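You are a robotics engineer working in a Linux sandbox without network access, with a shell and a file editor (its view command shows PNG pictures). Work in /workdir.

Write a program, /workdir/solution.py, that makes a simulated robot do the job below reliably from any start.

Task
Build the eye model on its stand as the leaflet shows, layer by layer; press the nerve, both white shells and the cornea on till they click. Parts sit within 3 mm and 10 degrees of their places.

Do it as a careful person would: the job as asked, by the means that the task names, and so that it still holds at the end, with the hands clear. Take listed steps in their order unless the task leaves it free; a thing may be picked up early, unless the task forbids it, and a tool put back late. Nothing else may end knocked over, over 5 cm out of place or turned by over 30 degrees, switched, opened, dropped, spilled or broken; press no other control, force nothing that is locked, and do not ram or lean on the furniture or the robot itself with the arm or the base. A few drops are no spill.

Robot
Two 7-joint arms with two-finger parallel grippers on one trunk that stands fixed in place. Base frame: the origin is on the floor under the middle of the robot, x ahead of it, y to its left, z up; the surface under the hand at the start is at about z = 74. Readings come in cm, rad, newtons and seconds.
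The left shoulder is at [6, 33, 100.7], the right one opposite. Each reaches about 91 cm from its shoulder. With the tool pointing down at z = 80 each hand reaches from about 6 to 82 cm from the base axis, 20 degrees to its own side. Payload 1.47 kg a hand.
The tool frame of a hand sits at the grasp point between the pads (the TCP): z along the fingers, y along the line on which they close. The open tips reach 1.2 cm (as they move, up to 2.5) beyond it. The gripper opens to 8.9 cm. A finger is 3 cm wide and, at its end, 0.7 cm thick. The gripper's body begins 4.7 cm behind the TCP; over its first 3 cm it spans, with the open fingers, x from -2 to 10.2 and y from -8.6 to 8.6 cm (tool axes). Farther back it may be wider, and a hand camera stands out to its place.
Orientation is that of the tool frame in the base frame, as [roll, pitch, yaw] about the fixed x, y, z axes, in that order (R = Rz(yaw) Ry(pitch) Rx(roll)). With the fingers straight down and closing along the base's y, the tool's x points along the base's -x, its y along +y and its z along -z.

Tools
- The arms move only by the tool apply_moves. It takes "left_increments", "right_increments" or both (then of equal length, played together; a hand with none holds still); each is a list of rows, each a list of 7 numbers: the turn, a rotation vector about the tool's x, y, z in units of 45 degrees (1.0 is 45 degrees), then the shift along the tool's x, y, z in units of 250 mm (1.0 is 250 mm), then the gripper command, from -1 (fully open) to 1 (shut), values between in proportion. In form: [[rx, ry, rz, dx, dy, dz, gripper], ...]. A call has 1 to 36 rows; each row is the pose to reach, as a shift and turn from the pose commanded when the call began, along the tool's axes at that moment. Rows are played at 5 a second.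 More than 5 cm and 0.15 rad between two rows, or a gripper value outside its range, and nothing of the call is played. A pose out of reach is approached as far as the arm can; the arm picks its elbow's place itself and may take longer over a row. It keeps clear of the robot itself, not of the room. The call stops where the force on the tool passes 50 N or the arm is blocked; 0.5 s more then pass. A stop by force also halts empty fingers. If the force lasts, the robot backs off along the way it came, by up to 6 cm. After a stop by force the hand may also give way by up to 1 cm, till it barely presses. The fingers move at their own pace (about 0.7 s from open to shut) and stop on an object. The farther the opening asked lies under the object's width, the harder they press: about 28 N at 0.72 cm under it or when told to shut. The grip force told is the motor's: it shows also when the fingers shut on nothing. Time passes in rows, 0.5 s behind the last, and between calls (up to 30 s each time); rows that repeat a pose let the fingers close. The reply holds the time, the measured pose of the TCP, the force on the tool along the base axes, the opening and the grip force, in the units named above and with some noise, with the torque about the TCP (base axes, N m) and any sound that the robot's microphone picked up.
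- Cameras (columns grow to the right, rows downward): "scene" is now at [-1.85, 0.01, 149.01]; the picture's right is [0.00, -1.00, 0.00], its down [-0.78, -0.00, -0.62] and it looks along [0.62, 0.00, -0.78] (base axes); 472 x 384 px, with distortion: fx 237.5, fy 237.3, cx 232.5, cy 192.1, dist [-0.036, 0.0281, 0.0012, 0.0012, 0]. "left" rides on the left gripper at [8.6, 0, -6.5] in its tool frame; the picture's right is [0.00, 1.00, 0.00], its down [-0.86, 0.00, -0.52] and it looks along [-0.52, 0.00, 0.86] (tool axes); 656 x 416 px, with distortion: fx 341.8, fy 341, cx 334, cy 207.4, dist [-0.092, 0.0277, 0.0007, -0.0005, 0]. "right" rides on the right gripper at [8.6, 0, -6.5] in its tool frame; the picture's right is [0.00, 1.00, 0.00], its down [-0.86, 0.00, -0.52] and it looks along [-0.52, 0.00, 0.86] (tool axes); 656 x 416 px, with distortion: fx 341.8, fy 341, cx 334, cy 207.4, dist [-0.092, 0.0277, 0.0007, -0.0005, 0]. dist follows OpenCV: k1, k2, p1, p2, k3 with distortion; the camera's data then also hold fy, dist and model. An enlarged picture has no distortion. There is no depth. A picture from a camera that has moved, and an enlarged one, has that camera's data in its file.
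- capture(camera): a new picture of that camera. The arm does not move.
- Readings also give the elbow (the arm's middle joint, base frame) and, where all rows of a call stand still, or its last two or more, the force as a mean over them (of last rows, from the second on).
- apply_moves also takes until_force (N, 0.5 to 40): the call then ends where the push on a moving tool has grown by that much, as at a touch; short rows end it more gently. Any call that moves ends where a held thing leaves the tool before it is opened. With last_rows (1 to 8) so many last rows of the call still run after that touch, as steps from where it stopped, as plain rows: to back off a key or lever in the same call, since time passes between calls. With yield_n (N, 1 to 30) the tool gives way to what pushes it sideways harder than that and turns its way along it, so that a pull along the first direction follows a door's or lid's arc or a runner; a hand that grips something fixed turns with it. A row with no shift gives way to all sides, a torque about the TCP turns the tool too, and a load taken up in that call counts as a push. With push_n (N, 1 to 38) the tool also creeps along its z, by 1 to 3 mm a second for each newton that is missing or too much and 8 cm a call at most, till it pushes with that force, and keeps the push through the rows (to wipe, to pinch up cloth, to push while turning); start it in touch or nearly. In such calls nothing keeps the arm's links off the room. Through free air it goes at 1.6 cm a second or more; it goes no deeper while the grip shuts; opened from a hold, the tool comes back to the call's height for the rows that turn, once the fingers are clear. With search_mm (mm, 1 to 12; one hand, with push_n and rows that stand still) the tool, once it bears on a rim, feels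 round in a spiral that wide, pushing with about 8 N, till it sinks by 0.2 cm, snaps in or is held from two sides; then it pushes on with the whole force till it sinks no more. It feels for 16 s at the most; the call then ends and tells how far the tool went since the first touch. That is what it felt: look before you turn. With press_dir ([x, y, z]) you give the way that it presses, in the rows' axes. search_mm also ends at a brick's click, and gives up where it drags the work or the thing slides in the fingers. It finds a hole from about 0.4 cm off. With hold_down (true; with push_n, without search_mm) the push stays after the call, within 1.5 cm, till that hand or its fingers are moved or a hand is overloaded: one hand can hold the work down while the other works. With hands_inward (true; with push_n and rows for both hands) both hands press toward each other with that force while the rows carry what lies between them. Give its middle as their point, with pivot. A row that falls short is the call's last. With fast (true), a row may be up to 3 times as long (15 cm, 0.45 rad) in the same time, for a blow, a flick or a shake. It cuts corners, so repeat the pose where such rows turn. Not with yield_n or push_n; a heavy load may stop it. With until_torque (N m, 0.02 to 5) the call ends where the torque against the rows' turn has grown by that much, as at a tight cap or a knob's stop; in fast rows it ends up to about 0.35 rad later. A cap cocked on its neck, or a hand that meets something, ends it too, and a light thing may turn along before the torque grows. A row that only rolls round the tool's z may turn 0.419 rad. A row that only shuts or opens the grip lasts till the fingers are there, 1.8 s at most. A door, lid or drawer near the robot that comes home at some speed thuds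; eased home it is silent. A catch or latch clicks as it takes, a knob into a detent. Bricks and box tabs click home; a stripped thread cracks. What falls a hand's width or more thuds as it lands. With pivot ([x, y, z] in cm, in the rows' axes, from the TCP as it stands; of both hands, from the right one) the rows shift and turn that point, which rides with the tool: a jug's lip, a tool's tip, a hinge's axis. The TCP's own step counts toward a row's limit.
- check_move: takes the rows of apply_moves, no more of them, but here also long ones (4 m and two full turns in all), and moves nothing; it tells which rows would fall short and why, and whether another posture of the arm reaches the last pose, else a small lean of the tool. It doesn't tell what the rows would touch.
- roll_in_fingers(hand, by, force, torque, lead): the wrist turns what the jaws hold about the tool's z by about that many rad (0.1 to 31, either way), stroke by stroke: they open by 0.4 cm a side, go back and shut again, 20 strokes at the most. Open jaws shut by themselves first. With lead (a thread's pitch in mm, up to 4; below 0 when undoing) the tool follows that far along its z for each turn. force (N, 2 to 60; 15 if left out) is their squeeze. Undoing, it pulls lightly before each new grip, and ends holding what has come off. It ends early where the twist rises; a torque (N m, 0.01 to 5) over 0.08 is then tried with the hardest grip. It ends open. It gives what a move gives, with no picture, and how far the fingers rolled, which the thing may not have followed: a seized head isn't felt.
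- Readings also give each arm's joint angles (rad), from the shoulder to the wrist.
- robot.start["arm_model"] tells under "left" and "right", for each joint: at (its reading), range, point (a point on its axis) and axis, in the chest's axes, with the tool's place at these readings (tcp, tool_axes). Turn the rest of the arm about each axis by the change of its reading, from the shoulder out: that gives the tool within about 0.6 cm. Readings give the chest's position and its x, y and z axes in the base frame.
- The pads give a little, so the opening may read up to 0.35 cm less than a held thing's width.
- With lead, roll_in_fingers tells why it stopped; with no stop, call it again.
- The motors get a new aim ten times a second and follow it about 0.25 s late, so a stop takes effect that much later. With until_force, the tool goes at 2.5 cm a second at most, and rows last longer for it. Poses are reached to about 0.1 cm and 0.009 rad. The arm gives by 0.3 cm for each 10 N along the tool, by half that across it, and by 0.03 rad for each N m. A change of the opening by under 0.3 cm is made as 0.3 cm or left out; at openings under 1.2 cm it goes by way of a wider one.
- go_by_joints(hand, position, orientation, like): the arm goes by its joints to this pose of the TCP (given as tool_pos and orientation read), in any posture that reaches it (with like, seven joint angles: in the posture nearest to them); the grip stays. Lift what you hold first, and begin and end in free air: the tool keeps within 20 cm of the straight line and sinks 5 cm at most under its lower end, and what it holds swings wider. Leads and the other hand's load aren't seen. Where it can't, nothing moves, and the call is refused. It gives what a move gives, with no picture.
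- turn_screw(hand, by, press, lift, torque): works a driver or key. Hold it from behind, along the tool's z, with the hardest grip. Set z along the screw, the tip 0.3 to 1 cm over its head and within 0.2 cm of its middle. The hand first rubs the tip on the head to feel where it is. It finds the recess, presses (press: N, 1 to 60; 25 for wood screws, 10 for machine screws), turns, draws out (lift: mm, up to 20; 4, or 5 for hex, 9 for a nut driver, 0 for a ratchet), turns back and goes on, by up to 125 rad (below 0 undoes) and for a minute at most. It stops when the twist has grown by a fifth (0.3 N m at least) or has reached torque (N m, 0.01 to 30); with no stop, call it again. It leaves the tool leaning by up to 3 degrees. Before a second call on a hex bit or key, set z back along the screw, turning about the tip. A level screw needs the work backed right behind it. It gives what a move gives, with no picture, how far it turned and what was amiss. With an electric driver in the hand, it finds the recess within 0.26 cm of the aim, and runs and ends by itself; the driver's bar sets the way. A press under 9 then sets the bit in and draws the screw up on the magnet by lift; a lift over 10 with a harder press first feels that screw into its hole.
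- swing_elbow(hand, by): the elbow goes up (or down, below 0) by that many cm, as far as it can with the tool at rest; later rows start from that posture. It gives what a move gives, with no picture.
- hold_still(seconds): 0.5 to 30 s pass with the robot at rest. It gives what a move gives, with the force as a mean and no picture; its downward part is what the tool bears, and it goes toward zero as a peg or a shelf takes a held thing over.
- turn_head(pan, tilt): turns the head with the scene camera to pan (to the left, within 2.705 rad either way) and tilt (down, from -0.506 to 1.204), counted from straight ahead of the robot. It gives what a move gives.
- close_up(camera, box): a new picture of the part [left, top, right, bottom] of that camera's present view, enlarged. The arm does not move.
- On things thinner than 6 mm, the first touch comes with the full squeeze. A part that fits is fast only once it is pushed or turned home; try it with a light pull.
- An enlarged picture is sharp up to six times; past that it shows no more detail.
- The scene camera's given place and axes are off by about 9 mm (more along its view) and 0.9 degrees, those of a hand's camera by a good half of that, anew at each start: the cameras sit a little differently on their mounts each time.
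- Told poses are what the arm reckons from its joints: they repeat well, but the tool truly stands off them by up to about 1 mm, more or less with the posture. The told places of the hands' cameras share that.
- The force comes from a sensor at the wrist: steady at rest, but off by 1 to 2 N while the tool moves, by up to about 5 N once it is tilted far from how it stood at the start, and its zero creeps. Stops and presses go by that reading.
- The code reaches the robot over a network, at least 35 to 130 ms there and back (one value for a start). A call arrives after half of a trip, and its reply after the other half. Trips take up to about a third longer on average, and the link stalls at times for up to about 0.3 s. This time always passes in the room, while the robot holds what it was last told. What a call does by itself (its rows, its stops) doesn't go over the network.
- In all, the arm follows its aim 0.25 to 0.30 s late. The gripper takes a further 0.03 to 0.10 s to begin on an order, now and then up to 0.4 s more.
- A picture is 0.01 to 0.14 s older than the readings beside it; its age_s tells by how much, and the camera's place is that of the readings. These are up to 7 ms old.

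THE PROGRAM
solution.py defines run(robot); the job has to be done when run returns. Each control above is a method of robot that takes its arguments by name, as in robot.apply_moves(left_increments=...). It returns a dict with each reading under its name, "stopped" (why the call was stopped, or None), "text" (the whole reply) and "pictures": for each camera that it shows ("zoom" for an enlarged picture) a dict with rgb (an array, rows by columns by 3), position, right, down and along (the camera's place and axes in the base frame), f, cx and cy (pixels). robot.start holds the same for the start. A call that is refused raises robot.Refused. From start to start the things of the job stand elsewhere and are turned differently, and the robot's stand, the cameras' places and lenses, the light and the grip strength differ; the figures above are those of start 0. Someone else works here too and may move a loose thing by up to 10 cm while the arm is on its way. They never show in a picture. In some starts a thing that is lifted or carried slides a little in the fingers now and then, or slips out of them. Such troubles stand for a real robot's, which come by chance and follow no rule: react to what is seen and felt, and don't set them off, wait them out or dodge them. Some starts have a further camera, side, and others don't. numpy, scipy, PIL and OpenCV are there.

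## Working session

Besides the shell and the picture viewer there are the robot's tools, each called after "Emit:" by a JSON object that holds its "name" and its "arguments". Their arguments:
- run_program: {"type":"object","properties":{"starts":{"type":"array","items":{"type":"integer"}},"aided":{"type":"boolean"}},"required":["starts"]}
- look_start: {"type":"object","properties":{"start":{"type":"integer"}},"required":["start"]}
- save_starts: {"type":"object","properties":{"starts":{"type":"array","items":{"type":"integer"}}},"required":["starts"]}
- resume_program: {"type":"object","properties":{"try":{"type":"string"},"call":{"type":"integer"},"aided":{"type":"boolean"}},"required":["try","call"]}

Start 0 reads:
time: 0.0
left_tool_pos: [44.58, 12.49, 103.42]
left_orientation: [3.141, 0.0, 3.141]
left_ft_force: [0.0, 0.0, 0.0]
left_torque: [0.0, 0.0, 0.0]
left_opening: 8.88
left_finger_force: 0.1
left_joint angles: [0.714, -0.145, -0.209, 2.002, -0.031, 1.281, -2.627]
left_elbow: [7.3, 33.31, 130.38]
right_tool_pos: [50.37, -19.93, 98.83]
right_orientation: [3.14, -0.002, 3.141]
right_ft_force: [0.0, 0.0, 0.0]
right_torque: [0.0, 0.0, 0.0]
right_opening: 8.88
right_finger_force: 0.0
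right_joint angles: [-1.234, 0.518, 1.745, 1.993, -0.531, 1.29, -2.442]
right_elbow: [15.39, -44.2, 126.59]
chest position: [0.0, -0.01, 100.69]
chest axes: [[1.0, 0.0004, 0.0], [-0.0004, 1.0, 0.0], [0.0, 0.0, 1.0]]
head pan, tilt: [0.002, 0.901]
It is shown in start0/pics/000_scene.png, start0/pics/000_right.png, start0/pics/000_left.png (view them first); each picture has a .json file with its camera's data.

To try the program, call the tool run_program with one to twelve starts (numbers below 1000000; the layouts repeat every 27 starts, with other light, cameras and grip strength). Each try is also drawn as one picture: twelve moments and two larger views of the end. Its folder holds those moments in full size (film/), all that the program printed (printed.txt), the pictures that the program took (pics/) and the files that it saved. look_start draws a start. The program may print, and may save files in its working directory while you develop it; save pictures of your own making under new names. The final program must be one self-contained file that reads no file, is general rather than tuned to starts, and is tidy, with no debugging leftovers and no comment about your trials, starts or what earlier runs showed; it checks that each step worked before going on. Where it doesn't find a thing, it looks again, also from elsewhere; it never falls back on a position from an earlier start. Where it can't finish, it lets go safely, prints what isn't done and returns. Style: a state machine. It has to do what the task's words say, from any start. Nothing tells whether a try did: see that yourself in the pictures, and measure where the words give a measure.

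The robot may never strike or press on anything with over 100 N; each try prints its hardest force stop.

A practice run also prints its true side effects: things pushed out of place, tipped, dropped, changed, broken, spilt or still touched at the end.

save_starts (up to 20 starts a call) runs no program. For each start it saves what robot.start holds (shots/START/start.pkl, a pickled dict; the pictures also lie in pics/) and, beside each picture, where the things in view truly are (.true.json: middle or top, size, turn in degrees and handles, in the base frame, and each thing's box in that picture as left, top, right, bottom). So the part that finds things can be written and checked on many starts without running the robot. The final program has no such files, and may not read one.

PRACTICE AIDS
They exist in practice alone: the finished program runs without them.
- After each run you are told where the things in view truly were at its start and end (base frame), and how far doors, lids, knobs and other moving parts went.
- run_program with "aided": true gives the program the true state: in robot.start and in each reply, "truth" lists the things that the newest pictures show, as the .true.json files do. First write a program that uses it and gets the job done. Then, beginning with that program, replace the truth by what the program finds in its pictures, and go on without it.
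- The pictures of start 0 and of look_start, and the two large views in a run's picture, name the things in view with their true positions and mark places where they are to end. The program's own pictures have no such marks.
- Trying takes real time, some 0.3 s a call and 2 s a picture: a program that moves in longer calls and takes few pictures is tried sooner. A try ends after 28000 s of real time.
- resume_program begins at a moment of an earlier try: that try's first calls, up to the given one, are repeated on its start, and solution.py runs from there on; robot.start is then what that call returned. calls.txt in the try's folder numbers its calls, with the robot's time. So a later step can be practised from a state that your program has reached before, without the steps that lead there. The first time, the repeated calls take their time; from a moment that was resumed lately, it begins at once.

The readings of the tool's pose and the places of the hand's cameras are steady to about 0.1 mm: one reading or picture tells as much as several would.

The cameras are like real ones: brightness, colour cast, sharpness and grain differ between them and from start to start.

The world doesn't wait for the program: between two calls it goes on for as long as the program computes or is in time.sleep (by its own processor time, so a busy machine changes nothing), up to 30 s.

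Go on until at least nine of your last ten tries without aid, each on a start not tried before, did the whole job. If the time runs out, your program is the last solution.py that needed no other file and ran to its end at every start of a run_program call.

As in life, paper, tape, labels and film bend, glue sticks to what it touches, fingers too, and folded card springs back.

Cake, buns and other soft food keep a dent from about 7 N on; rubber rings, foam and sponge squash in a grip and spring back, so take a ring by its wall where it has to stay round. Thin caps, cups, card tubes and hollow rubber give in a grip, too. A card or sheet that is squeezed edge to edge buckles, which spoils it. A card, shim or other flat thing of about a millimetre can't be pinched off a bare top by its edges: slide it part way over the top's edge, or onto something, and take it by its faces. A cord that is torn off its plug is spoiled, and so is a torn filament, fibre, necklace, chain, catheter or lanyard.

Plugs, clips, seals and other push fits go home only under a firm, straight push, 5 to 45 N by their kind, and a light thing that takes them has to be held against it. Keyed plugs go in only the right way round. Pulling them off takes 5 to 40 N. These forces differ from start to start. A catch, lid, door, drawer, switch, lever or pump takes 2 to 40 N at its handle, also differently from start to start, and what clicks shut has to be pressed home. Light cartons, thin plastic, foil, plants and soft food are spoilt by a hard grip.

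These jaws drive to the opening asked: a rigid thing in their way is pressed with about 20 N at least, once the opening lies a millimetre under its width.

```bash
cd /workdir; ls -laR . | head -50; cat start0/pics/*.json; nproc; free -g; python3 -c "import cv2, scipy, numpy; print(cv2.__version__, scipy.__version__, numpy.__version__)"; python3 --version; pip list 2>/dev/null
```

```text
.:
total 16
drwxr-xr-x  4 agent agent 4096 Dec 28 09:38 .
drwxr-xr-x 22 root  root  4096 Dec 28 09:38 ..
drwxr-xr-x  2 agent agent 4096 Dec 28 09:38 pics
drwxr-xr-x  3 agent agent 4096 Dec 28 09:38 start0

./pics:
total 8
drwxr-xr-x 2 agent agent 4096 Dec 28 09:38 .
drwxr-xr-x 4 agent agent 4096 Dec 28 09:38 ..

./start0:
total 12
drwxr-xr-x 3 agent agent 4096 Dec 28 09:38 .
drwxr-xr-x 4 agent agent 4096 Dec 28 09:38 ..
drwxr-xr-x 2 agent agent 4096 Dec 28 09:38 pics

./start0/pics:
total 1076
drwxr-xr-x 2 agent agent   4096 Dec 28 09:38 .
drwxr-xr-x 3 agent agent   4096 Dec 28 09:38 ..
-rw-r--r-- 1 agent agent    271 Jan  1  1970 000_left.json
-rw-r--r-- 1 agent agent 433726 Jan  1  1970 000_left.png
-rw-r--r-- 1 agent agent    269 Jan  1  1970 000_right.json
-rw-r--r-- 1 agent agent 378666 Jan  1  1970 000_right.png
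-rw-r--r-- 1 agent agent    269 Jan  1  1970 000_scene.json
-rw-r--r-- 1 agent agent 263954 Jan  1  1970 000_scene.png
{"position": [36.04, 12.46, 109.89], "right": [0.0002, 1.0, 0.0007], "down": [0.8562, -0.0005, 0.5165], "along": [0.5165, 0.0005, -0.8562], "f": 341.8, "cx": 334.0, "cy": 207.4, "fy": 341.0, "dist": [-0.092, 0.0277, 0.0007, -0.0005, 0], "model": "radial", "age_s": 0.072}{"position": [41.61, -20.0, 105.31], "right": [0.0015, 1.0, 0.0026], "down": [0.857, -0.0026, 0.5154], "along": [0.5154, 0.0015, -0.857], "f": 341.8, "cx": 334.0, "cy": 207.4, "fy": 341.0, "dist": [-0.092, 0.0277, 0.0007, -0.0005, 0], "model": "radial", "age_s": 0.074}{"position": [-1.85, 0.01, 149.01], "right": [0.0019, -1.0, 0.0], "down": [-0.7834, -0.0015, -0.6215], "along": [0.6215, 0.0012, -0.7834], "f": 237.5, "cx": 232.5, "cy": 192.1, "fy": 237.3, "dist": [-0.036, 0.0281, 0.0012, 0.0012, 0], "model": "radial", "age_s": 0.079}2
               total        used        free      shared  buff/cache   available
Mem:               3           0           3           0           0           3
Swap:              0           0           0
4.12.0 1.16.1 2.3.5
Python 3.13.15
```

View /workdir/start0/pics/000_scene.png

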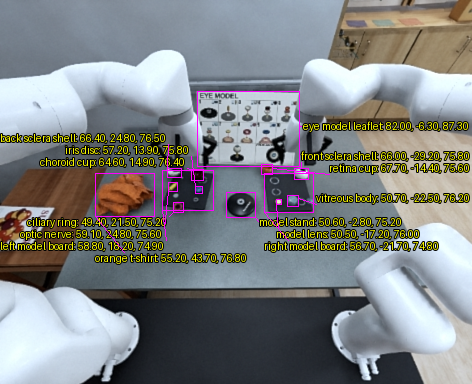

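View /workdir/start0/pics/000_right.png

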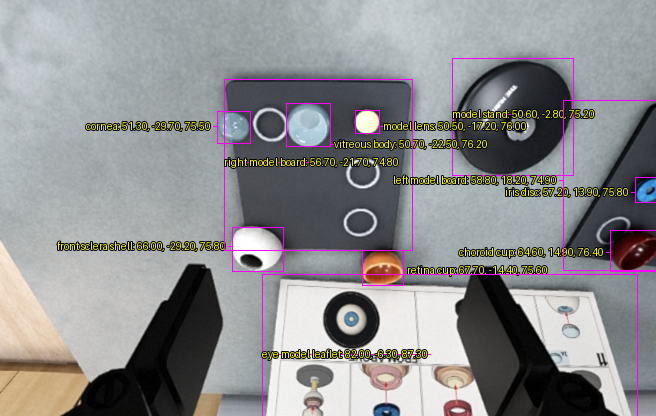

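View /workdir/start0/pics/000_left.png

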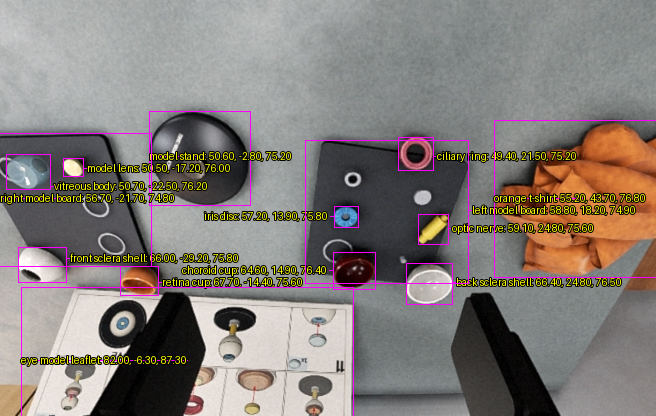

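Emit:
{"name": "save_starts", "arguments": {"starts": [0,1,2,3,4,5,6,7,8,9,10,11,12,13]}}

```text
shots/0: start.pkl, pics/000_scene.true.json, pics/000_right.true.json, pics/000_left.true.json
shots/1: start.pkl, pics/000_scene.true.json, pics/000_right.true.json, pics/000_left.true.json
shots/2: start.pkl, pics/000_scene.true.json, pics/000_right.true.json, pics/000_left.true.json
shots/3: start.pkl, pics/000_scene.true.json, pics/000_right.true.json, pics/000_left.true.json, pics/000_side.true.json
shots/4: start.pkl, pics/000_scene.true.json, pics/000_right.true.json, pics/000_left.true.json, pics/000_side.true.json
shots/5: start.pkl, pics/000_scene.true.json, pics/000_right.true.json, pics/000_left.true.json, pics/000_side.true.json
shots/6: start.pkl, pics/000_scene.true.json, pics/000_right.true.json, pics/000_left.true.json
shots/7: start.pkl, pics/000_scene.true.json, pics/000_right.true.json, pics/000_left.true.json
shots/8: start.pkl, pics/000_scene.true.json, pics/000_right.true.json, pics/000_left.true.json, pics/000_side.true.json
shots/9: start.pkl, pics/000_scene.true.json, pics/000_right.true.json, pics/000_left.true.json
shots/10: start.pkl, pics/000_scene.true.json, pics/000_right.true.json, pics/000_left.true.json, pics/000_side.true.json
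shots/11: start.pkl, pics/000_scene.true.json, pics/000_right.true.json, pics/000_left.true.json, pics/000_side.true.json
shots/12: start.pkl, pics/000_scene.true.json, pics/000_right.true.json, pics/000_left.true.json
shots/13: start.pkl, pics/000_scene.true.json, pics/000_right.true.json, pics/000_left.true.json, pics/000_side.true.json
```

```bash
cd /workdir; cat > solution.py <<'EOF'
import numpy as np
from PIL import Image
def run(robot):
    s = robot.start
    print({k:(v if k!='pictures' else list(v)) for k,v in s.items()})
    for i,b in enumerate([[190,85,305,170],[195,90,255,135],[245,90,305,135],[195,120,255,168],[245,120,305,168],[155,160,235,220],[245,160,325,220],[215,180,265,225]]):
        r = robot.close_up(camera="scene", box=b)
        print(r['text'])
        print({k:v for k,v in r['pictures']['zoom'].items() if k!='rgb'}, r['pictures']['zoom']['rgb'].shape)
EOF
```

```text
(no output)
```

Emit:
{"name": "run_program", "arguments": {"starts": [0], "aided": true}}

```text
start 0: the program ran to its end; ended at 0 s after 8 calls; force stops 0; side effects: none; picture: runs/002_start0/film.png
truly, at the start (base frame, cm): model stand middle [50.6, -2.8, 75.2], turned -33.0 degrees; choroid cup middle [64.6, 14.9, 76.4], turned 61.0 degrees; retina cup middle [67.7, -14.4, 75.6], turned 78.0 degrees; vitreous body middle [50.7, -22.5, 76.2], turned -14.0 degrees; model lens middle [50.5, -17.2, 76.0], turned -90.0 degrees; ciliary ring middle [49.4, 21.5, 75.2], turned -62.0 degrees; iris disc middle [57.2, 13.9, 75.8], turned -98.0 degrees; optic nerve middle [59.1, 24.8, 75.6], turned -126.0 degrees; back sclera shell middle [66.4, 24.8, 76.5], turned -161.0 degrees; front sclera shell middle [66.0, -29.2, 75.8], turned 106.0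 degrees; cornea middle [51.3, -29.7, 75.5], turned 165.0 degrees; right model board middle [56.7, -21.7, 74.8], turned -90.0 degrees; left model board middle [58.8, 18.2, 74.9], turned -98.0 degrees; eye model leaflet middle [82.0, -6.3, 87.3], turned -93.0 degrees; orange t-shirt middle [55.2, 43.7, 76.8], its own corners (two of the hem, then the upper outer ends) [[48.9, 45.5, 74.2], [51.7, 36.8, 74.2], [54.8, 34.1, 74.1], [50.8, 51.9, 74.1]], the middle of its top edge [65.1, 41.6, 74.2], 20% lying open
truly, at the end (base frame, cm): model stand middle [50.6, -2.8, 75.2], turned -33.0 degrees; choroid cup middle [64.6, 14.9, 76.4], turned 61.0 degrees; retina cup middle [67.7, -14.4, 75.6], turned 78.0 degrees; vitreous body middle [50.7, -22.5, 76.2], turned -14.0 degrees; model lens middle [50.5, -17.2, 76.0], turned -90.0 degrees; ciliary ring middle [49.4, 21.5, 75.2], turned -62.0 degrees; iris disc middle [57.2, 13.9, 75.8], turned -98.0 degrees; optic nerve middle [59.1, 24.8, 75.6], turned -126.0 degrees; back sclera shell middle [66.4, 24.8, 76.5], turned -161.0 degrees; front sclera shell middle [66.0, -29.2, 75.8], turned 106.0 degrees; cornea middle [51.3, -29.7, 75.5], turned 165.0 degrees; right model board middle [56.7, -21.7, 74.8], turned -90.0 degrees; left model board middle [58.8, 18.2, 74.9], turned -98.0 degrees; eye model leaflet middle [82.0, -6.3, 87.3], turned -93.0 degrees; orange t-shirt middle [55.2, 43.7, 76.8], its own corners (two of the hem, then the upper outer ends) [[48.9, 45.5, 74.2], [51.7, 36.8, 74.2], [54.8, 34.1, 74.1], [50.8, 51.9, 74.1]], the middle of its top edge [65.1, 41.6, 74.2], 20% lying open
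1, 0.0014, -1.0]]}}}
4.07 times; it has an f, cx and cy of its own
{'position': array([-1.8500e+00,  1.0000e-02,  1.4901e+02]), 'right': array([ 0.0016, -1.    ,  0.    ]), 'down': array([-0.7834, -0.0013, -0.6215]), 'along': array([ 0.6215,  0.001 , -0.7834]), 'f': 966.6, 'cx': 174.6, 'cy': 456.6, 'age_s': 0.095} (383, 472, 3)
7.81 times; it has an f, cx and cy of its own
{'position': array([-1.8500e+00,  1.0000e-02,  1.4901e+02]), 'right': array([ 0.0015, -1.    ,  0.    ]), 'down': array([-0.7834, -0.0012, -0.6215]), 'along': array([ 0.6215,  0.001 , -0.7834]), 'f': 1855.2, 'cx': 295.7, 'cy': 817.5, 'age_s': 0.068} (383, 472, 3)
7.80 times; it has an f, cx and cy of its own
{'position': array([-1.8500e+00,  1.0000e-02,  1.4901e+02]), 'right': array([ 0.0015, -1.    ,  0.    ]), 'down': array([-0.7834, -0.0012, -0.6215]), 'along': array([ 0.6215,  0.0009, -0.7834]), 'f': 1852.6, 'cx': -97.9, 'cy': 817.0, 'age_s': 0.095} (383, 472, 3)
7.83 times; it has an f, cx and cy of its own
{'position': array([-1.8500e+00,  1.0000e-02,  1.4901e+02]), 'right': array([ 0.0015, -1.    ,  0.    ]), 'down': array([-0.7834, -0.0012, -0.6215]), 'along': array([ 0.6215,  0.0009, -0.7834]), 'f': 1860.1, 'cx': 295.2, 'cy': 569.8, 'age_s': 0.068} (383, 472, 3)
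7.82 times; it has an f, cx and cy of its own
{'position': array([-1.8500e+00,  1.0000e-02,  1.4901e+02]), 'right': array([ 0.0015, -1.    ,  0.    ]), 'down': array([-0.7834, -0.0012, -0.6215]), 'along': array([ 0.6215,  0.0009, -0.7834]), 'f': 1857.6, 'cx': -98.2, 'cy': 569.6, 'age_s': 0.094} (383, 472, 3)
5.87 times; it has an f, cx and cy of its own
{'position': array([-1.8500e+00,  1.0000e-02,  1.4901e+02]), 'right': array([ 0.0015, -1.    ,  0.    ]), 'down': array([-0.7834, -0.0012, -0.6215]), 'along': array([ 0.6215,  0.0009, -0.7834]), 'f': 1393.2, 'cx': 457.1, 'cy': 203.9, 'age_s': 0.077} (383, 472, 3)
5.87 times; it has an f, cx and cy of its own
{'position': array([-1.8500e+00,  1.0000e-02,  1.4901e+02]), 'right': array([ 0.0015, -1.    ,  0.    ]), 'down': array([-0.7834, -0.0012, -0.6215]), 'along': array([ 0.6215,  0.0009, -0.7834]), 'f': 1393.2, 'cx': -73.2, 'cy': 203.9, 'age_s': 0.094} (383, 472, 3)
8.50 times; it has an f, cx and cy of its own
{'position': array([-1.8500e+00,  1.0000e-02,  1.4901e+02]), 'right': array([ 0.0015, -1.    ,  0.    ]), 'down': array([-0.7834, -0.0012, -0.6215]), 'along': array([ 0.6215,  0.0009, -0.7834]), 'f': 2018.2, 'cx': 172.2, 'cy': 103.0, 'age_s': 0.087} (383, 472, 3)
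```

```bash
cd /workdir; ls -R runs | head -60; head -c 9000 runs/002_start0/printed.txt; cat shots/0/pics/000_left.true.json
```

```text
runs:
002_start0

runs/002_start0:
calls.txt
film
film.png
pics
printed.txt
solution.py

runs/002_start0/film:
00_0s.png
01_0s.png
02_0s.png
03_0s.png
04_0s.png
05_0s.png
06_0s.png
07_0s.png
08_0s.png
09_0s.png
10_0s.png
11_0s.png

runs/002_start0/pics:
000_left.json
000_left.png
000_right.json
000_right.png
000_scene.json
000_scene.png
001_zoom.json
001_zoom.png
002_zoom.json
002_zoom.png
003_zoom.json
003_zoom.png
004_zoom.json
004_zoom.png
005_zoom.json
005_zoom.png
006_zoom.json
006_zoom.png
007_zoom.json
007_zoom.png
008_zoom.json
008_zoom.png
{'stopped': None, 'text': 'time: 0.0\nleft_tool_pos: [44.58, 12.49, 103.42]\nleft_orientation: [3.141, 0.0, 3.141]\nleft_ft_force: [0.0, 0.0, 0.0]\nleft_torque: [0.0, 0.0, 0.0]\nleft_opening: 8.88\nleft_finger_force: 0.1\nleft_joint angles: [0.714, -0.145, -0.209, 2.002, -0.031, 1.281, -2.627]\nleft_elbow: [7.3, 33.31, 130.38]\nright_tool_pos: [50.37, -19.93, 98.83]\nright_orientation: [3.14, -0.002, 3.141]\nright_ft_force: [0.0, 0.0, 0.0]\nright_torque: [0.0, 0.0, 0.0]\nright_opening: 8.88\nright_finger_force: 0.0\nright_joint angles: [-1.234, 0.518, 1.745, 1.993, -0.531, 1.29, -2.442]\nright_elbow: [15.39, -44.2, 126.59]\nchest position: [0.0, -0.01, 100.69]\nchest axes: [[1.0, 0.0004, 0.0], [-0.0004, 1.0, 0.0], [0.0, 0.0, 1.0]]\nhead pan, tilt: [0.002, 0.901]', 'time': 0.0, 'left_tool_pos': [44.58, 12.49, 103.42], 'left_orientation': [3.141, 0.0, 3.141], 'left_ft_force': [0.0, 0.0, 0.0], 'left_torque': [0.0, 0.0, 0.0], 'left_opening': 8.88, 'left_finger_force': 0.1, 'left_joint angles': [0.714, -0.145, -0.209, 2.002, -0.031, 1.281, -2.627], 'left_elbow': [7.3, 33.31, 130.38], 'right_tool_pos':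 [50.37, -19.93, 98.83], 'right_orientation': [3.14, -0.002, 3.141], 'right_ft_force': [0.0, 0.0, 0.0], 'right_torque': [0.0, 0.0, 0.0], 'right_opening': 8.88, 'right_finger_force': 0.0, 'right_joint angles': [-1.234, 0.518, 1.745, 1.993, -0.531, 1.29, -2.442], 'right_elbow': [15.39, -44.2, 126.59], 'chest position': [0.0, -0.01, 100.69], 'chest axes': [[1.0, 0.0004, 0.0], [-0.0004, 1.0, 0.0], [0.0, 0.0, 1.0]], 'head pan, tilt': [0.002, 0.901], 'truth': [{'name': 'model stand', 'centre': [50.6, -2.8, 75.2], 'size': [11.2, 11.2, 2.4], 'yaw': -33.0, 'tilt': 0, 'foot_top_z': [74.0, 76.4]}, {'name': 'choroid cup', 'centre': [64.6, 14.9, 76.4], 'size': [5.2, 5.2, 2.7], 'yaw': 61.0, 'tilt': 10, 'foot_top_z': [74.5, 78.2]}, {'name': 'retina cup', 'centre': [67.7, -14.4, 75.6], 'size': [4.6, 4.6, 2.7], 'yaw': 78.0, 'tilt': 16, 'foot_top_z': [73.5, 77.7]}, {'name': 'vitreous body', 'centre': [50.7, -22.5, 76.2], 'size': [3.8, 3.8, 2.7], 'yaw': -14.0, 'tilt': 0, 'foot_top_z': [74.8, 77.5]}, {'name': 'model lens', 'centre': [50.5, -17.2, 76.0], 'size': [2.1, 2.1, 0.9], 'yaw': -90.0, 'tilt': 0, 'foot_top_z': [75.6, 76.5]}, {'name': 'ciliary ring', 'centre': [49.4, 21.5, 75.2], 'size': [3.5, 3.5, 0.9], 'yaw': -62.0, 'tilt': 26, 'foot_top_z': [73.7, 76.6]}, {'name': 'iris disc', 'centre': [57.2, 13.9, 75.8], 'size': [2.8, 2.7, 0.4], 'yaw': -98.0, 'tilt': 0, 'foot_top_z': [75.6, 76.0]}, {'name': 'optic nerve', 'centre': [59.1, 24.8, 75.6], 'size': [1.6, 1.6, 4.6], 'yaw': -126.0, 'tilt': 90, 'foot_top_z': [74.7, 76.5]}, {'name': 'back sclera shell', 'centre': [66.4, 24.8, 76.5], 'size': [5.9, 5.9, 3.4], 'yaw': -161.0, 'tilt': 0, 'foot_top_z': [74.8, 78.2]}, {'name': 'front sclera shell', 'centre': [66.0, -29.2, 75.8], 'size': [5.9, 5.9, 2.6], 'yaw': 106.0, 'tilt': 11, 'foot_top_z': [73.8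, 77.9]}, {'name': 'cornea', 'centre': [51.3, -29.7, 75.5], 'size': [2.9, 2.9, 1.4], 'yaw': 165.0, 'tilt': 0, 'foot_top_z': [74.8, 76.1]}, {'name': 'right model board', 'centre': [56.7, -21.7, 74.8], 'size': [17.0, 19.0, 1.6], 'yaw': -90.0, 'tilt': 0, 'foot_top_z': [74.0, 75.6]}, {'name': 'left model board', 'centre': [58.8, 18.2, 74.9], 'size': [17.0, 19.0, 1.9], 'yaw': -98.0, 'tilt': 0, 'foot_top_z': [74.0, 75.9]}, {'name': 'eye model leaflet', 'centre': [82.0, -6.3, 87.3], 'size': [42.0, 19.3, 26.5], 'yaw': -93.0, 'tilt': 0, 'foot_top_z': [74.0, 100.5]}, {'name': 'orange t-shirt', 'centre': [55.2, 43.7, 76.8], 'corners': [[46.1, 51.5, 75.3], [53.6, 32.7, 75.1], [66.8, 38.9, 74.7], [55.6, 53.7, 77.8]], 'top_z': 81.3, 'own_corners': [[48.9, 45.5, 74.2], [51.7, 36.8, 74.2], [54.8, 34.1, 74.1], [50.8, 51.9, 74.1]], 'lies_open': 0.2, 'neck': [65.1, 41.6, 74.2]}], 'pictures': ['scene', 'right', 'left'], 'arm_model': {'left': {'at': [0.71349, -0.14504, -0.20944, 2.00154, -0.03124, 1.2816, -2.62672], 'range': [[-3.05433, 3.05433], [-2.02458, 2.05949], [-3.05433, 3.05433], [-0.05236, 3.15905], [-3.05433, 3.05433], [-1.65806, 3.10669], [-3.05433, 3.05433]], 'point': [[6.0, 33.0, 0.0], [6.0, 33.0, 0.0], [2.8, 35.77, 28.99], [7.36, 33.27, 29.73], [37.97, 16.22, 27.41], [37.97, 16.22, 27.41], [44.58, 12.48, 17.71]], 'axis': [[0.0, 0.0, -1.0], [0.6545, 0.7561, 0.0], [0.1092, -0.0946, -0.9895], [0.4846, 0.8742, -0.03], [-0.8342, 0.4722, 0.2848], [0.4926, 0.8703, -0.0001], [-0.0003, 0.0003, 1.0]], 'slides': [False, False, False, False, False, False, False], 'tcp': [44.59, 12.47, 2.73], 'tool_axes': [[-1.0, 0.0001, -0.0003], [0.0001, 1.0, -0.0003], [0.0003, -0.0003, -1.0]]}, 'right': {'at': [-1.23325, 0.51749, 1.74446, 1.99299, -0.53023, 1.28893, -2.44189], 'range': [[-3.05433, 3.05433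], [-2.02458, 2.05949], [-3.05433, 3.05433], [-0.05236, 3.15905], [-3.05433, 3.05433], [-1.65806, 3.10669], [-3.05433, 3.05433]], 'point': [[6.0, -33.0, 0.0], [6.0, -33.0, 0.0], [10.8, -46.68, 25.46], [15.42, -44.22, 25.91], [44.55, -24.86, 22.8], [44.55, -24.86, 22.8], [50.36, -19.96, 13.1]], 'axis': [[0.0, 0.0, 1.0], [0.9435, 0.3312, 0.0], [0.1639, -0.4668, 0.869], [-0.4466, 0.7504, 0.4873], [0.7352, 0.6182, -0.2781], [-0.6431, 0.7657, 0.0018], [-0.0011, 0.0014, -1.0]], 'slides': [False, False, False, False, False, False, False], 'tcp': [50.35, -19.94, -1.88], 'tool_axes': [[-1.0, 0.0011, 0.0011], [0.0012, 1.0, 0.0014], [-0.0011, 0.0014, -1.0]]}}}
4.07 times; it has an f, cx and cy of its own
{'position': array([-1.8500e+00,  1.0000e-02,  1.4901e+02]), 'right': array([ 0.0016, -1.    ,  0.    ]), 'down': array([-0.7834, -0.0013, -0.6215]), 'along': array([ 0.6215,  0.001 , -0.7834]), 'f': 966.6, 'cx': 174.6, 'cy': 456.6, 'age_s': 0.095} (383, 472, 3)
7.81 times; it has an f, cx and cy of its own
{'position': array([-1.8500e+00,  1.0000e-02,  1.4901e+02]), 'right': array([ 0.0015, -1.    ,  0.    ]), 'down': array([-0.7834, -0.0012, -0.6215]), 'along': array([ 0.6215,  0.001 , -0.7834]), 'f': 1855.2, 'cx': 295.7, 'cy': 817.5, 'age_s': 0.068} (383, 472, 3)
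7.80 times; it has an f, cx and cy of its own
{'position': array([-1.8500e+00,  1.0000e-02,  1.4901e+02]), 'right': array([ 0.0015, -1.    ,  0.    ]), 'down': array([-0.7834, -0.0012, -0.6215]), 'along': array([ 0.6215,  0.0009, -0.7834]), 'f': 1852.6, 'cx': -97.9, 'cy': 817.0, 'age_s': 0.095} (383, 472, 3)
7.83 times; it has an f, cx and cy of its own
{'position': array([-1.8500e+00,  1.0000e-02,  1.4901e+02]), 'right': array([ 0.0015, -1.    ,  0.    ]), 'down': array([-0.7834, -0.0012, -0.6215]), 'along': array([ 0.6215,  0.0009, -0.7834]), 'f': 1860.1, 'cx': 295.2, 'cy': 569.8, 'age_s': 0.068} (383, 472, 3)
7.82 times; it has an f, cx and cy of its own
{'position': array([-1.8500e+00,  1.0000e-02,  1.4901e+02]), 'right': array([ 0.0015, -1.    ,  0.    ]), 'down': array([-0.7834, -0.0012, -0.6215]), 'along': array([ 0.6215,  0.0009, -0.7834]), 'f': 1857.6, 'cx': -98.2, 'cy': 569.6, 'age_s': 0.094} (383, 472, 3)
5.87 times; it has an f, cx and cy of its own
{'position': array([-1.8500e+00,  1.0000e-02,  1.4901e+02]), 'right': array([ 0.0015, -1.    ,  0.    ]), 'down': array([-0.7834, -0.0012, -0.6215]), 'along': array([ 0.6215,  0.0009, -0.7834]), 'f': 1393.2, 'cx': 457.1, 'cy': 203.9, 'age_s': 0.077} (383, 472, 3)
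5.87 times; it has an f, cx and cy of its own
{'position': array([-1.8500e+00,  1.0000e-02,  1.4901e+02]), 'right': array([ 0.0015, -1.    ,  0.    ]), 'down': array([-0.7834, -0.0012, -0.6215]), 'along': array([ 0.6215,  0.0009, -0.7834]), 'f': 1393.2, 'cx': -73.2, 'cy': 203.9, 'age_s': 0.094} (383, 472, 3)
8.50 times; it has an f, cx and cy of its own
{'position': array([-1.8500e+00,  1.0000e-02,  1.4901e+02]), 'right': array([ 0.0015, -1.    ,  0.    ]), 'down': array([-0.7834, -0.0012, -0.6215]), 'along': array([ 0.6215,  0.0009, -0.7834]), 'f': 2018.2, 'cx': 172.2, 'cy': 103.0, 'age_s': 0.087} (383, 472, 3)
{"time_s": 0.0, "things": [{"name": "model stand", "centre": [50.6, -2.8, 75.2], "size": [11.2, 11.2, 2.4], "yaw": -33.0, "tilt": 0, "foot_top_z": [74.0, 76.4], "box": [149, 111, 250, 205]}, {"name": "choroid cup", "centre": [64.6, 14.9, 76.4], "size": [5.2, 5.2, 2.7], "yaw": 61.0, "tilt": 10, "foot_top_z": [74.5, 78.2], "box": [333, 252, 375, 289]}, {"name": "retina cup", "centre": [67.7, -14.4, 75.6], "size": [4.6, 4.6, 2.7], "yaw": 78.0, "tilt": 16, "foot_top_z": [73.5, 77.7], "box": [120, 266, 158, 295]}, {"name": "vitreous body", "centre": [50.7, -22.5, 76.2], "size": [3.8, 3.8, 2.7], "yaw": -14.0, "tilt": 0, "foot_top_z": [74.8, 77.5], "box": [6, 154, 50, 189]}, {"name": "model lens", "centre": [50.5, -17.2, 76.0], "size": [2.1, 2.1, 0.9], "yaw": -90.0, "tilt": 0, "foot_top_z": [75.6, 76.5], "box": [63, 158, 83, 176]}, {"name": "ciliary ring", "centre": [49.4, 21.5, 75.2], "size": [3.5, 3.5, 0.9], "yaw": -62.0, "tilt": 26, "foot_top_z": [73.7, 76.6], "box": [398, 137, 433, 170]}, {"name": "iris disc", "centre": [57.2, 13.9, 75.8], "size": [2.8, 2.7, 0.4], "yaw": -98.0, "tilt": 0, "foot_top_z": [75.6, 76.0], "box": [334, 206, 358, 227]}, {"name": "optic nerve",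 "centre": [59.1, 24.8, 75.6], "size": [1.6, 1.6, 4.6], "yaw": -126.0, "tilt": 90, "foot_top_z": [74.7, 76.5], "box": [418, 214, 448, 244]}, {"name": "back sclera shell", "centre": [66.4, 24.8, 76.5], "size": [5.9, 5.9, 3.4], "yaw": -161.0, "tilt": 0, "foot_top_z": [74.8, 78.2], "box": [406, 263, 452, 304]}, {"name": "front sclera shell", "centre": [66.0, -29.2, 75.8], "size": [5.9, 5.9, 2.6], "yaw": 106.0, "tilt": 11, "foot_top_z": [73.8, 77.9], "box": [18, 247, 66, 282]}, {"name": "cornea", "centre": [51.3, -29.7, 75.5], "size": [2.9, 2.9, 1.4], "yaw": 165.0, "tilt": 0, "foot_top_z": [74.8, 76.1]}, {"name": "right model board", "centre": [56.7, -21.7, 74.8], "size": [17.0, 19.0, 1.6], "yaw": -90.0, "tilt": 0, "foot_top_z": [74.0, 75.6], "box": [-4, 133, 151, 266]}, {"name": "left model board", "centre": [58.8, 18.2, 74.9], "size": [17.0, 19.0, 1.9], "yaw": -98.0, "tilt": 0, "foot_top_z": [74.0, 75.9], "box": [305, 140, 468, 283]}, {"name": "eye model leaflet", "centre": [82.0, -6.3, 87.3], "size": [42.0, 19.3, 26.5], "yaw": -93.0, "tilt": 0, "foot_top_z": [74.0, 100.5], "box": [21, 287, 353, 430]}, {"name": "orange t-shirt", "centre": [55.2, 43.7, 76.8], "corners": [[46.1, 51.5, 75.3], [53.6, 32.7, 75.1], [66.8, 38.9, 74.7], [55.6, 53.7, 77.8]], "top_z": 81.3, "own_corners": [[48.9, 45.5, 74.2], [51.7, 36.8, 74.2], [54.8, 34.1, 74.1], [50.8, 51.9, 74.1]], "lies_open": 0.2, "neck": [65.1, 41.6, 74.2], "box": [494, 120, 671, 277]}]}
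```

```bash
cd /workdir; cat > mont.py <<'EOF'
import sys
from PIL import Image
def mont(files,out,cols=2,scale=1.0):
    ims=[Image.open(f).convert('RGB') for f in files]
    ims=[i.resize((int(i.width*scale),int(i.height*scale)),Image.LANCZOS) for i in ims]
    w=max(i.width for i in ims);h=max(i.height for i in ims)
    rows=(len(ims)+cols-1)//cols
    M=Image.new('RGB',(w*cols,h*rows))
    for k,i in enumerate(ims): M.paste(i,((k%cols)*w,(k//cols)*h))
    M.save(out)
if __name__=='__main__':
    mont(sys.argv[4:],sys.argv[1],int(sys.argv[2]),float(sys.argv[3]))
EOF
mkdir -p v; python3 mont.py v/a.png 2 1.6 runs/002_start0/pics/00[2345]_zoom.png;  python3 mont.py v/b.png 2 1.6 runs/002_start0/pics/00[1678]_zoom.png
```

```text
(no output)
```

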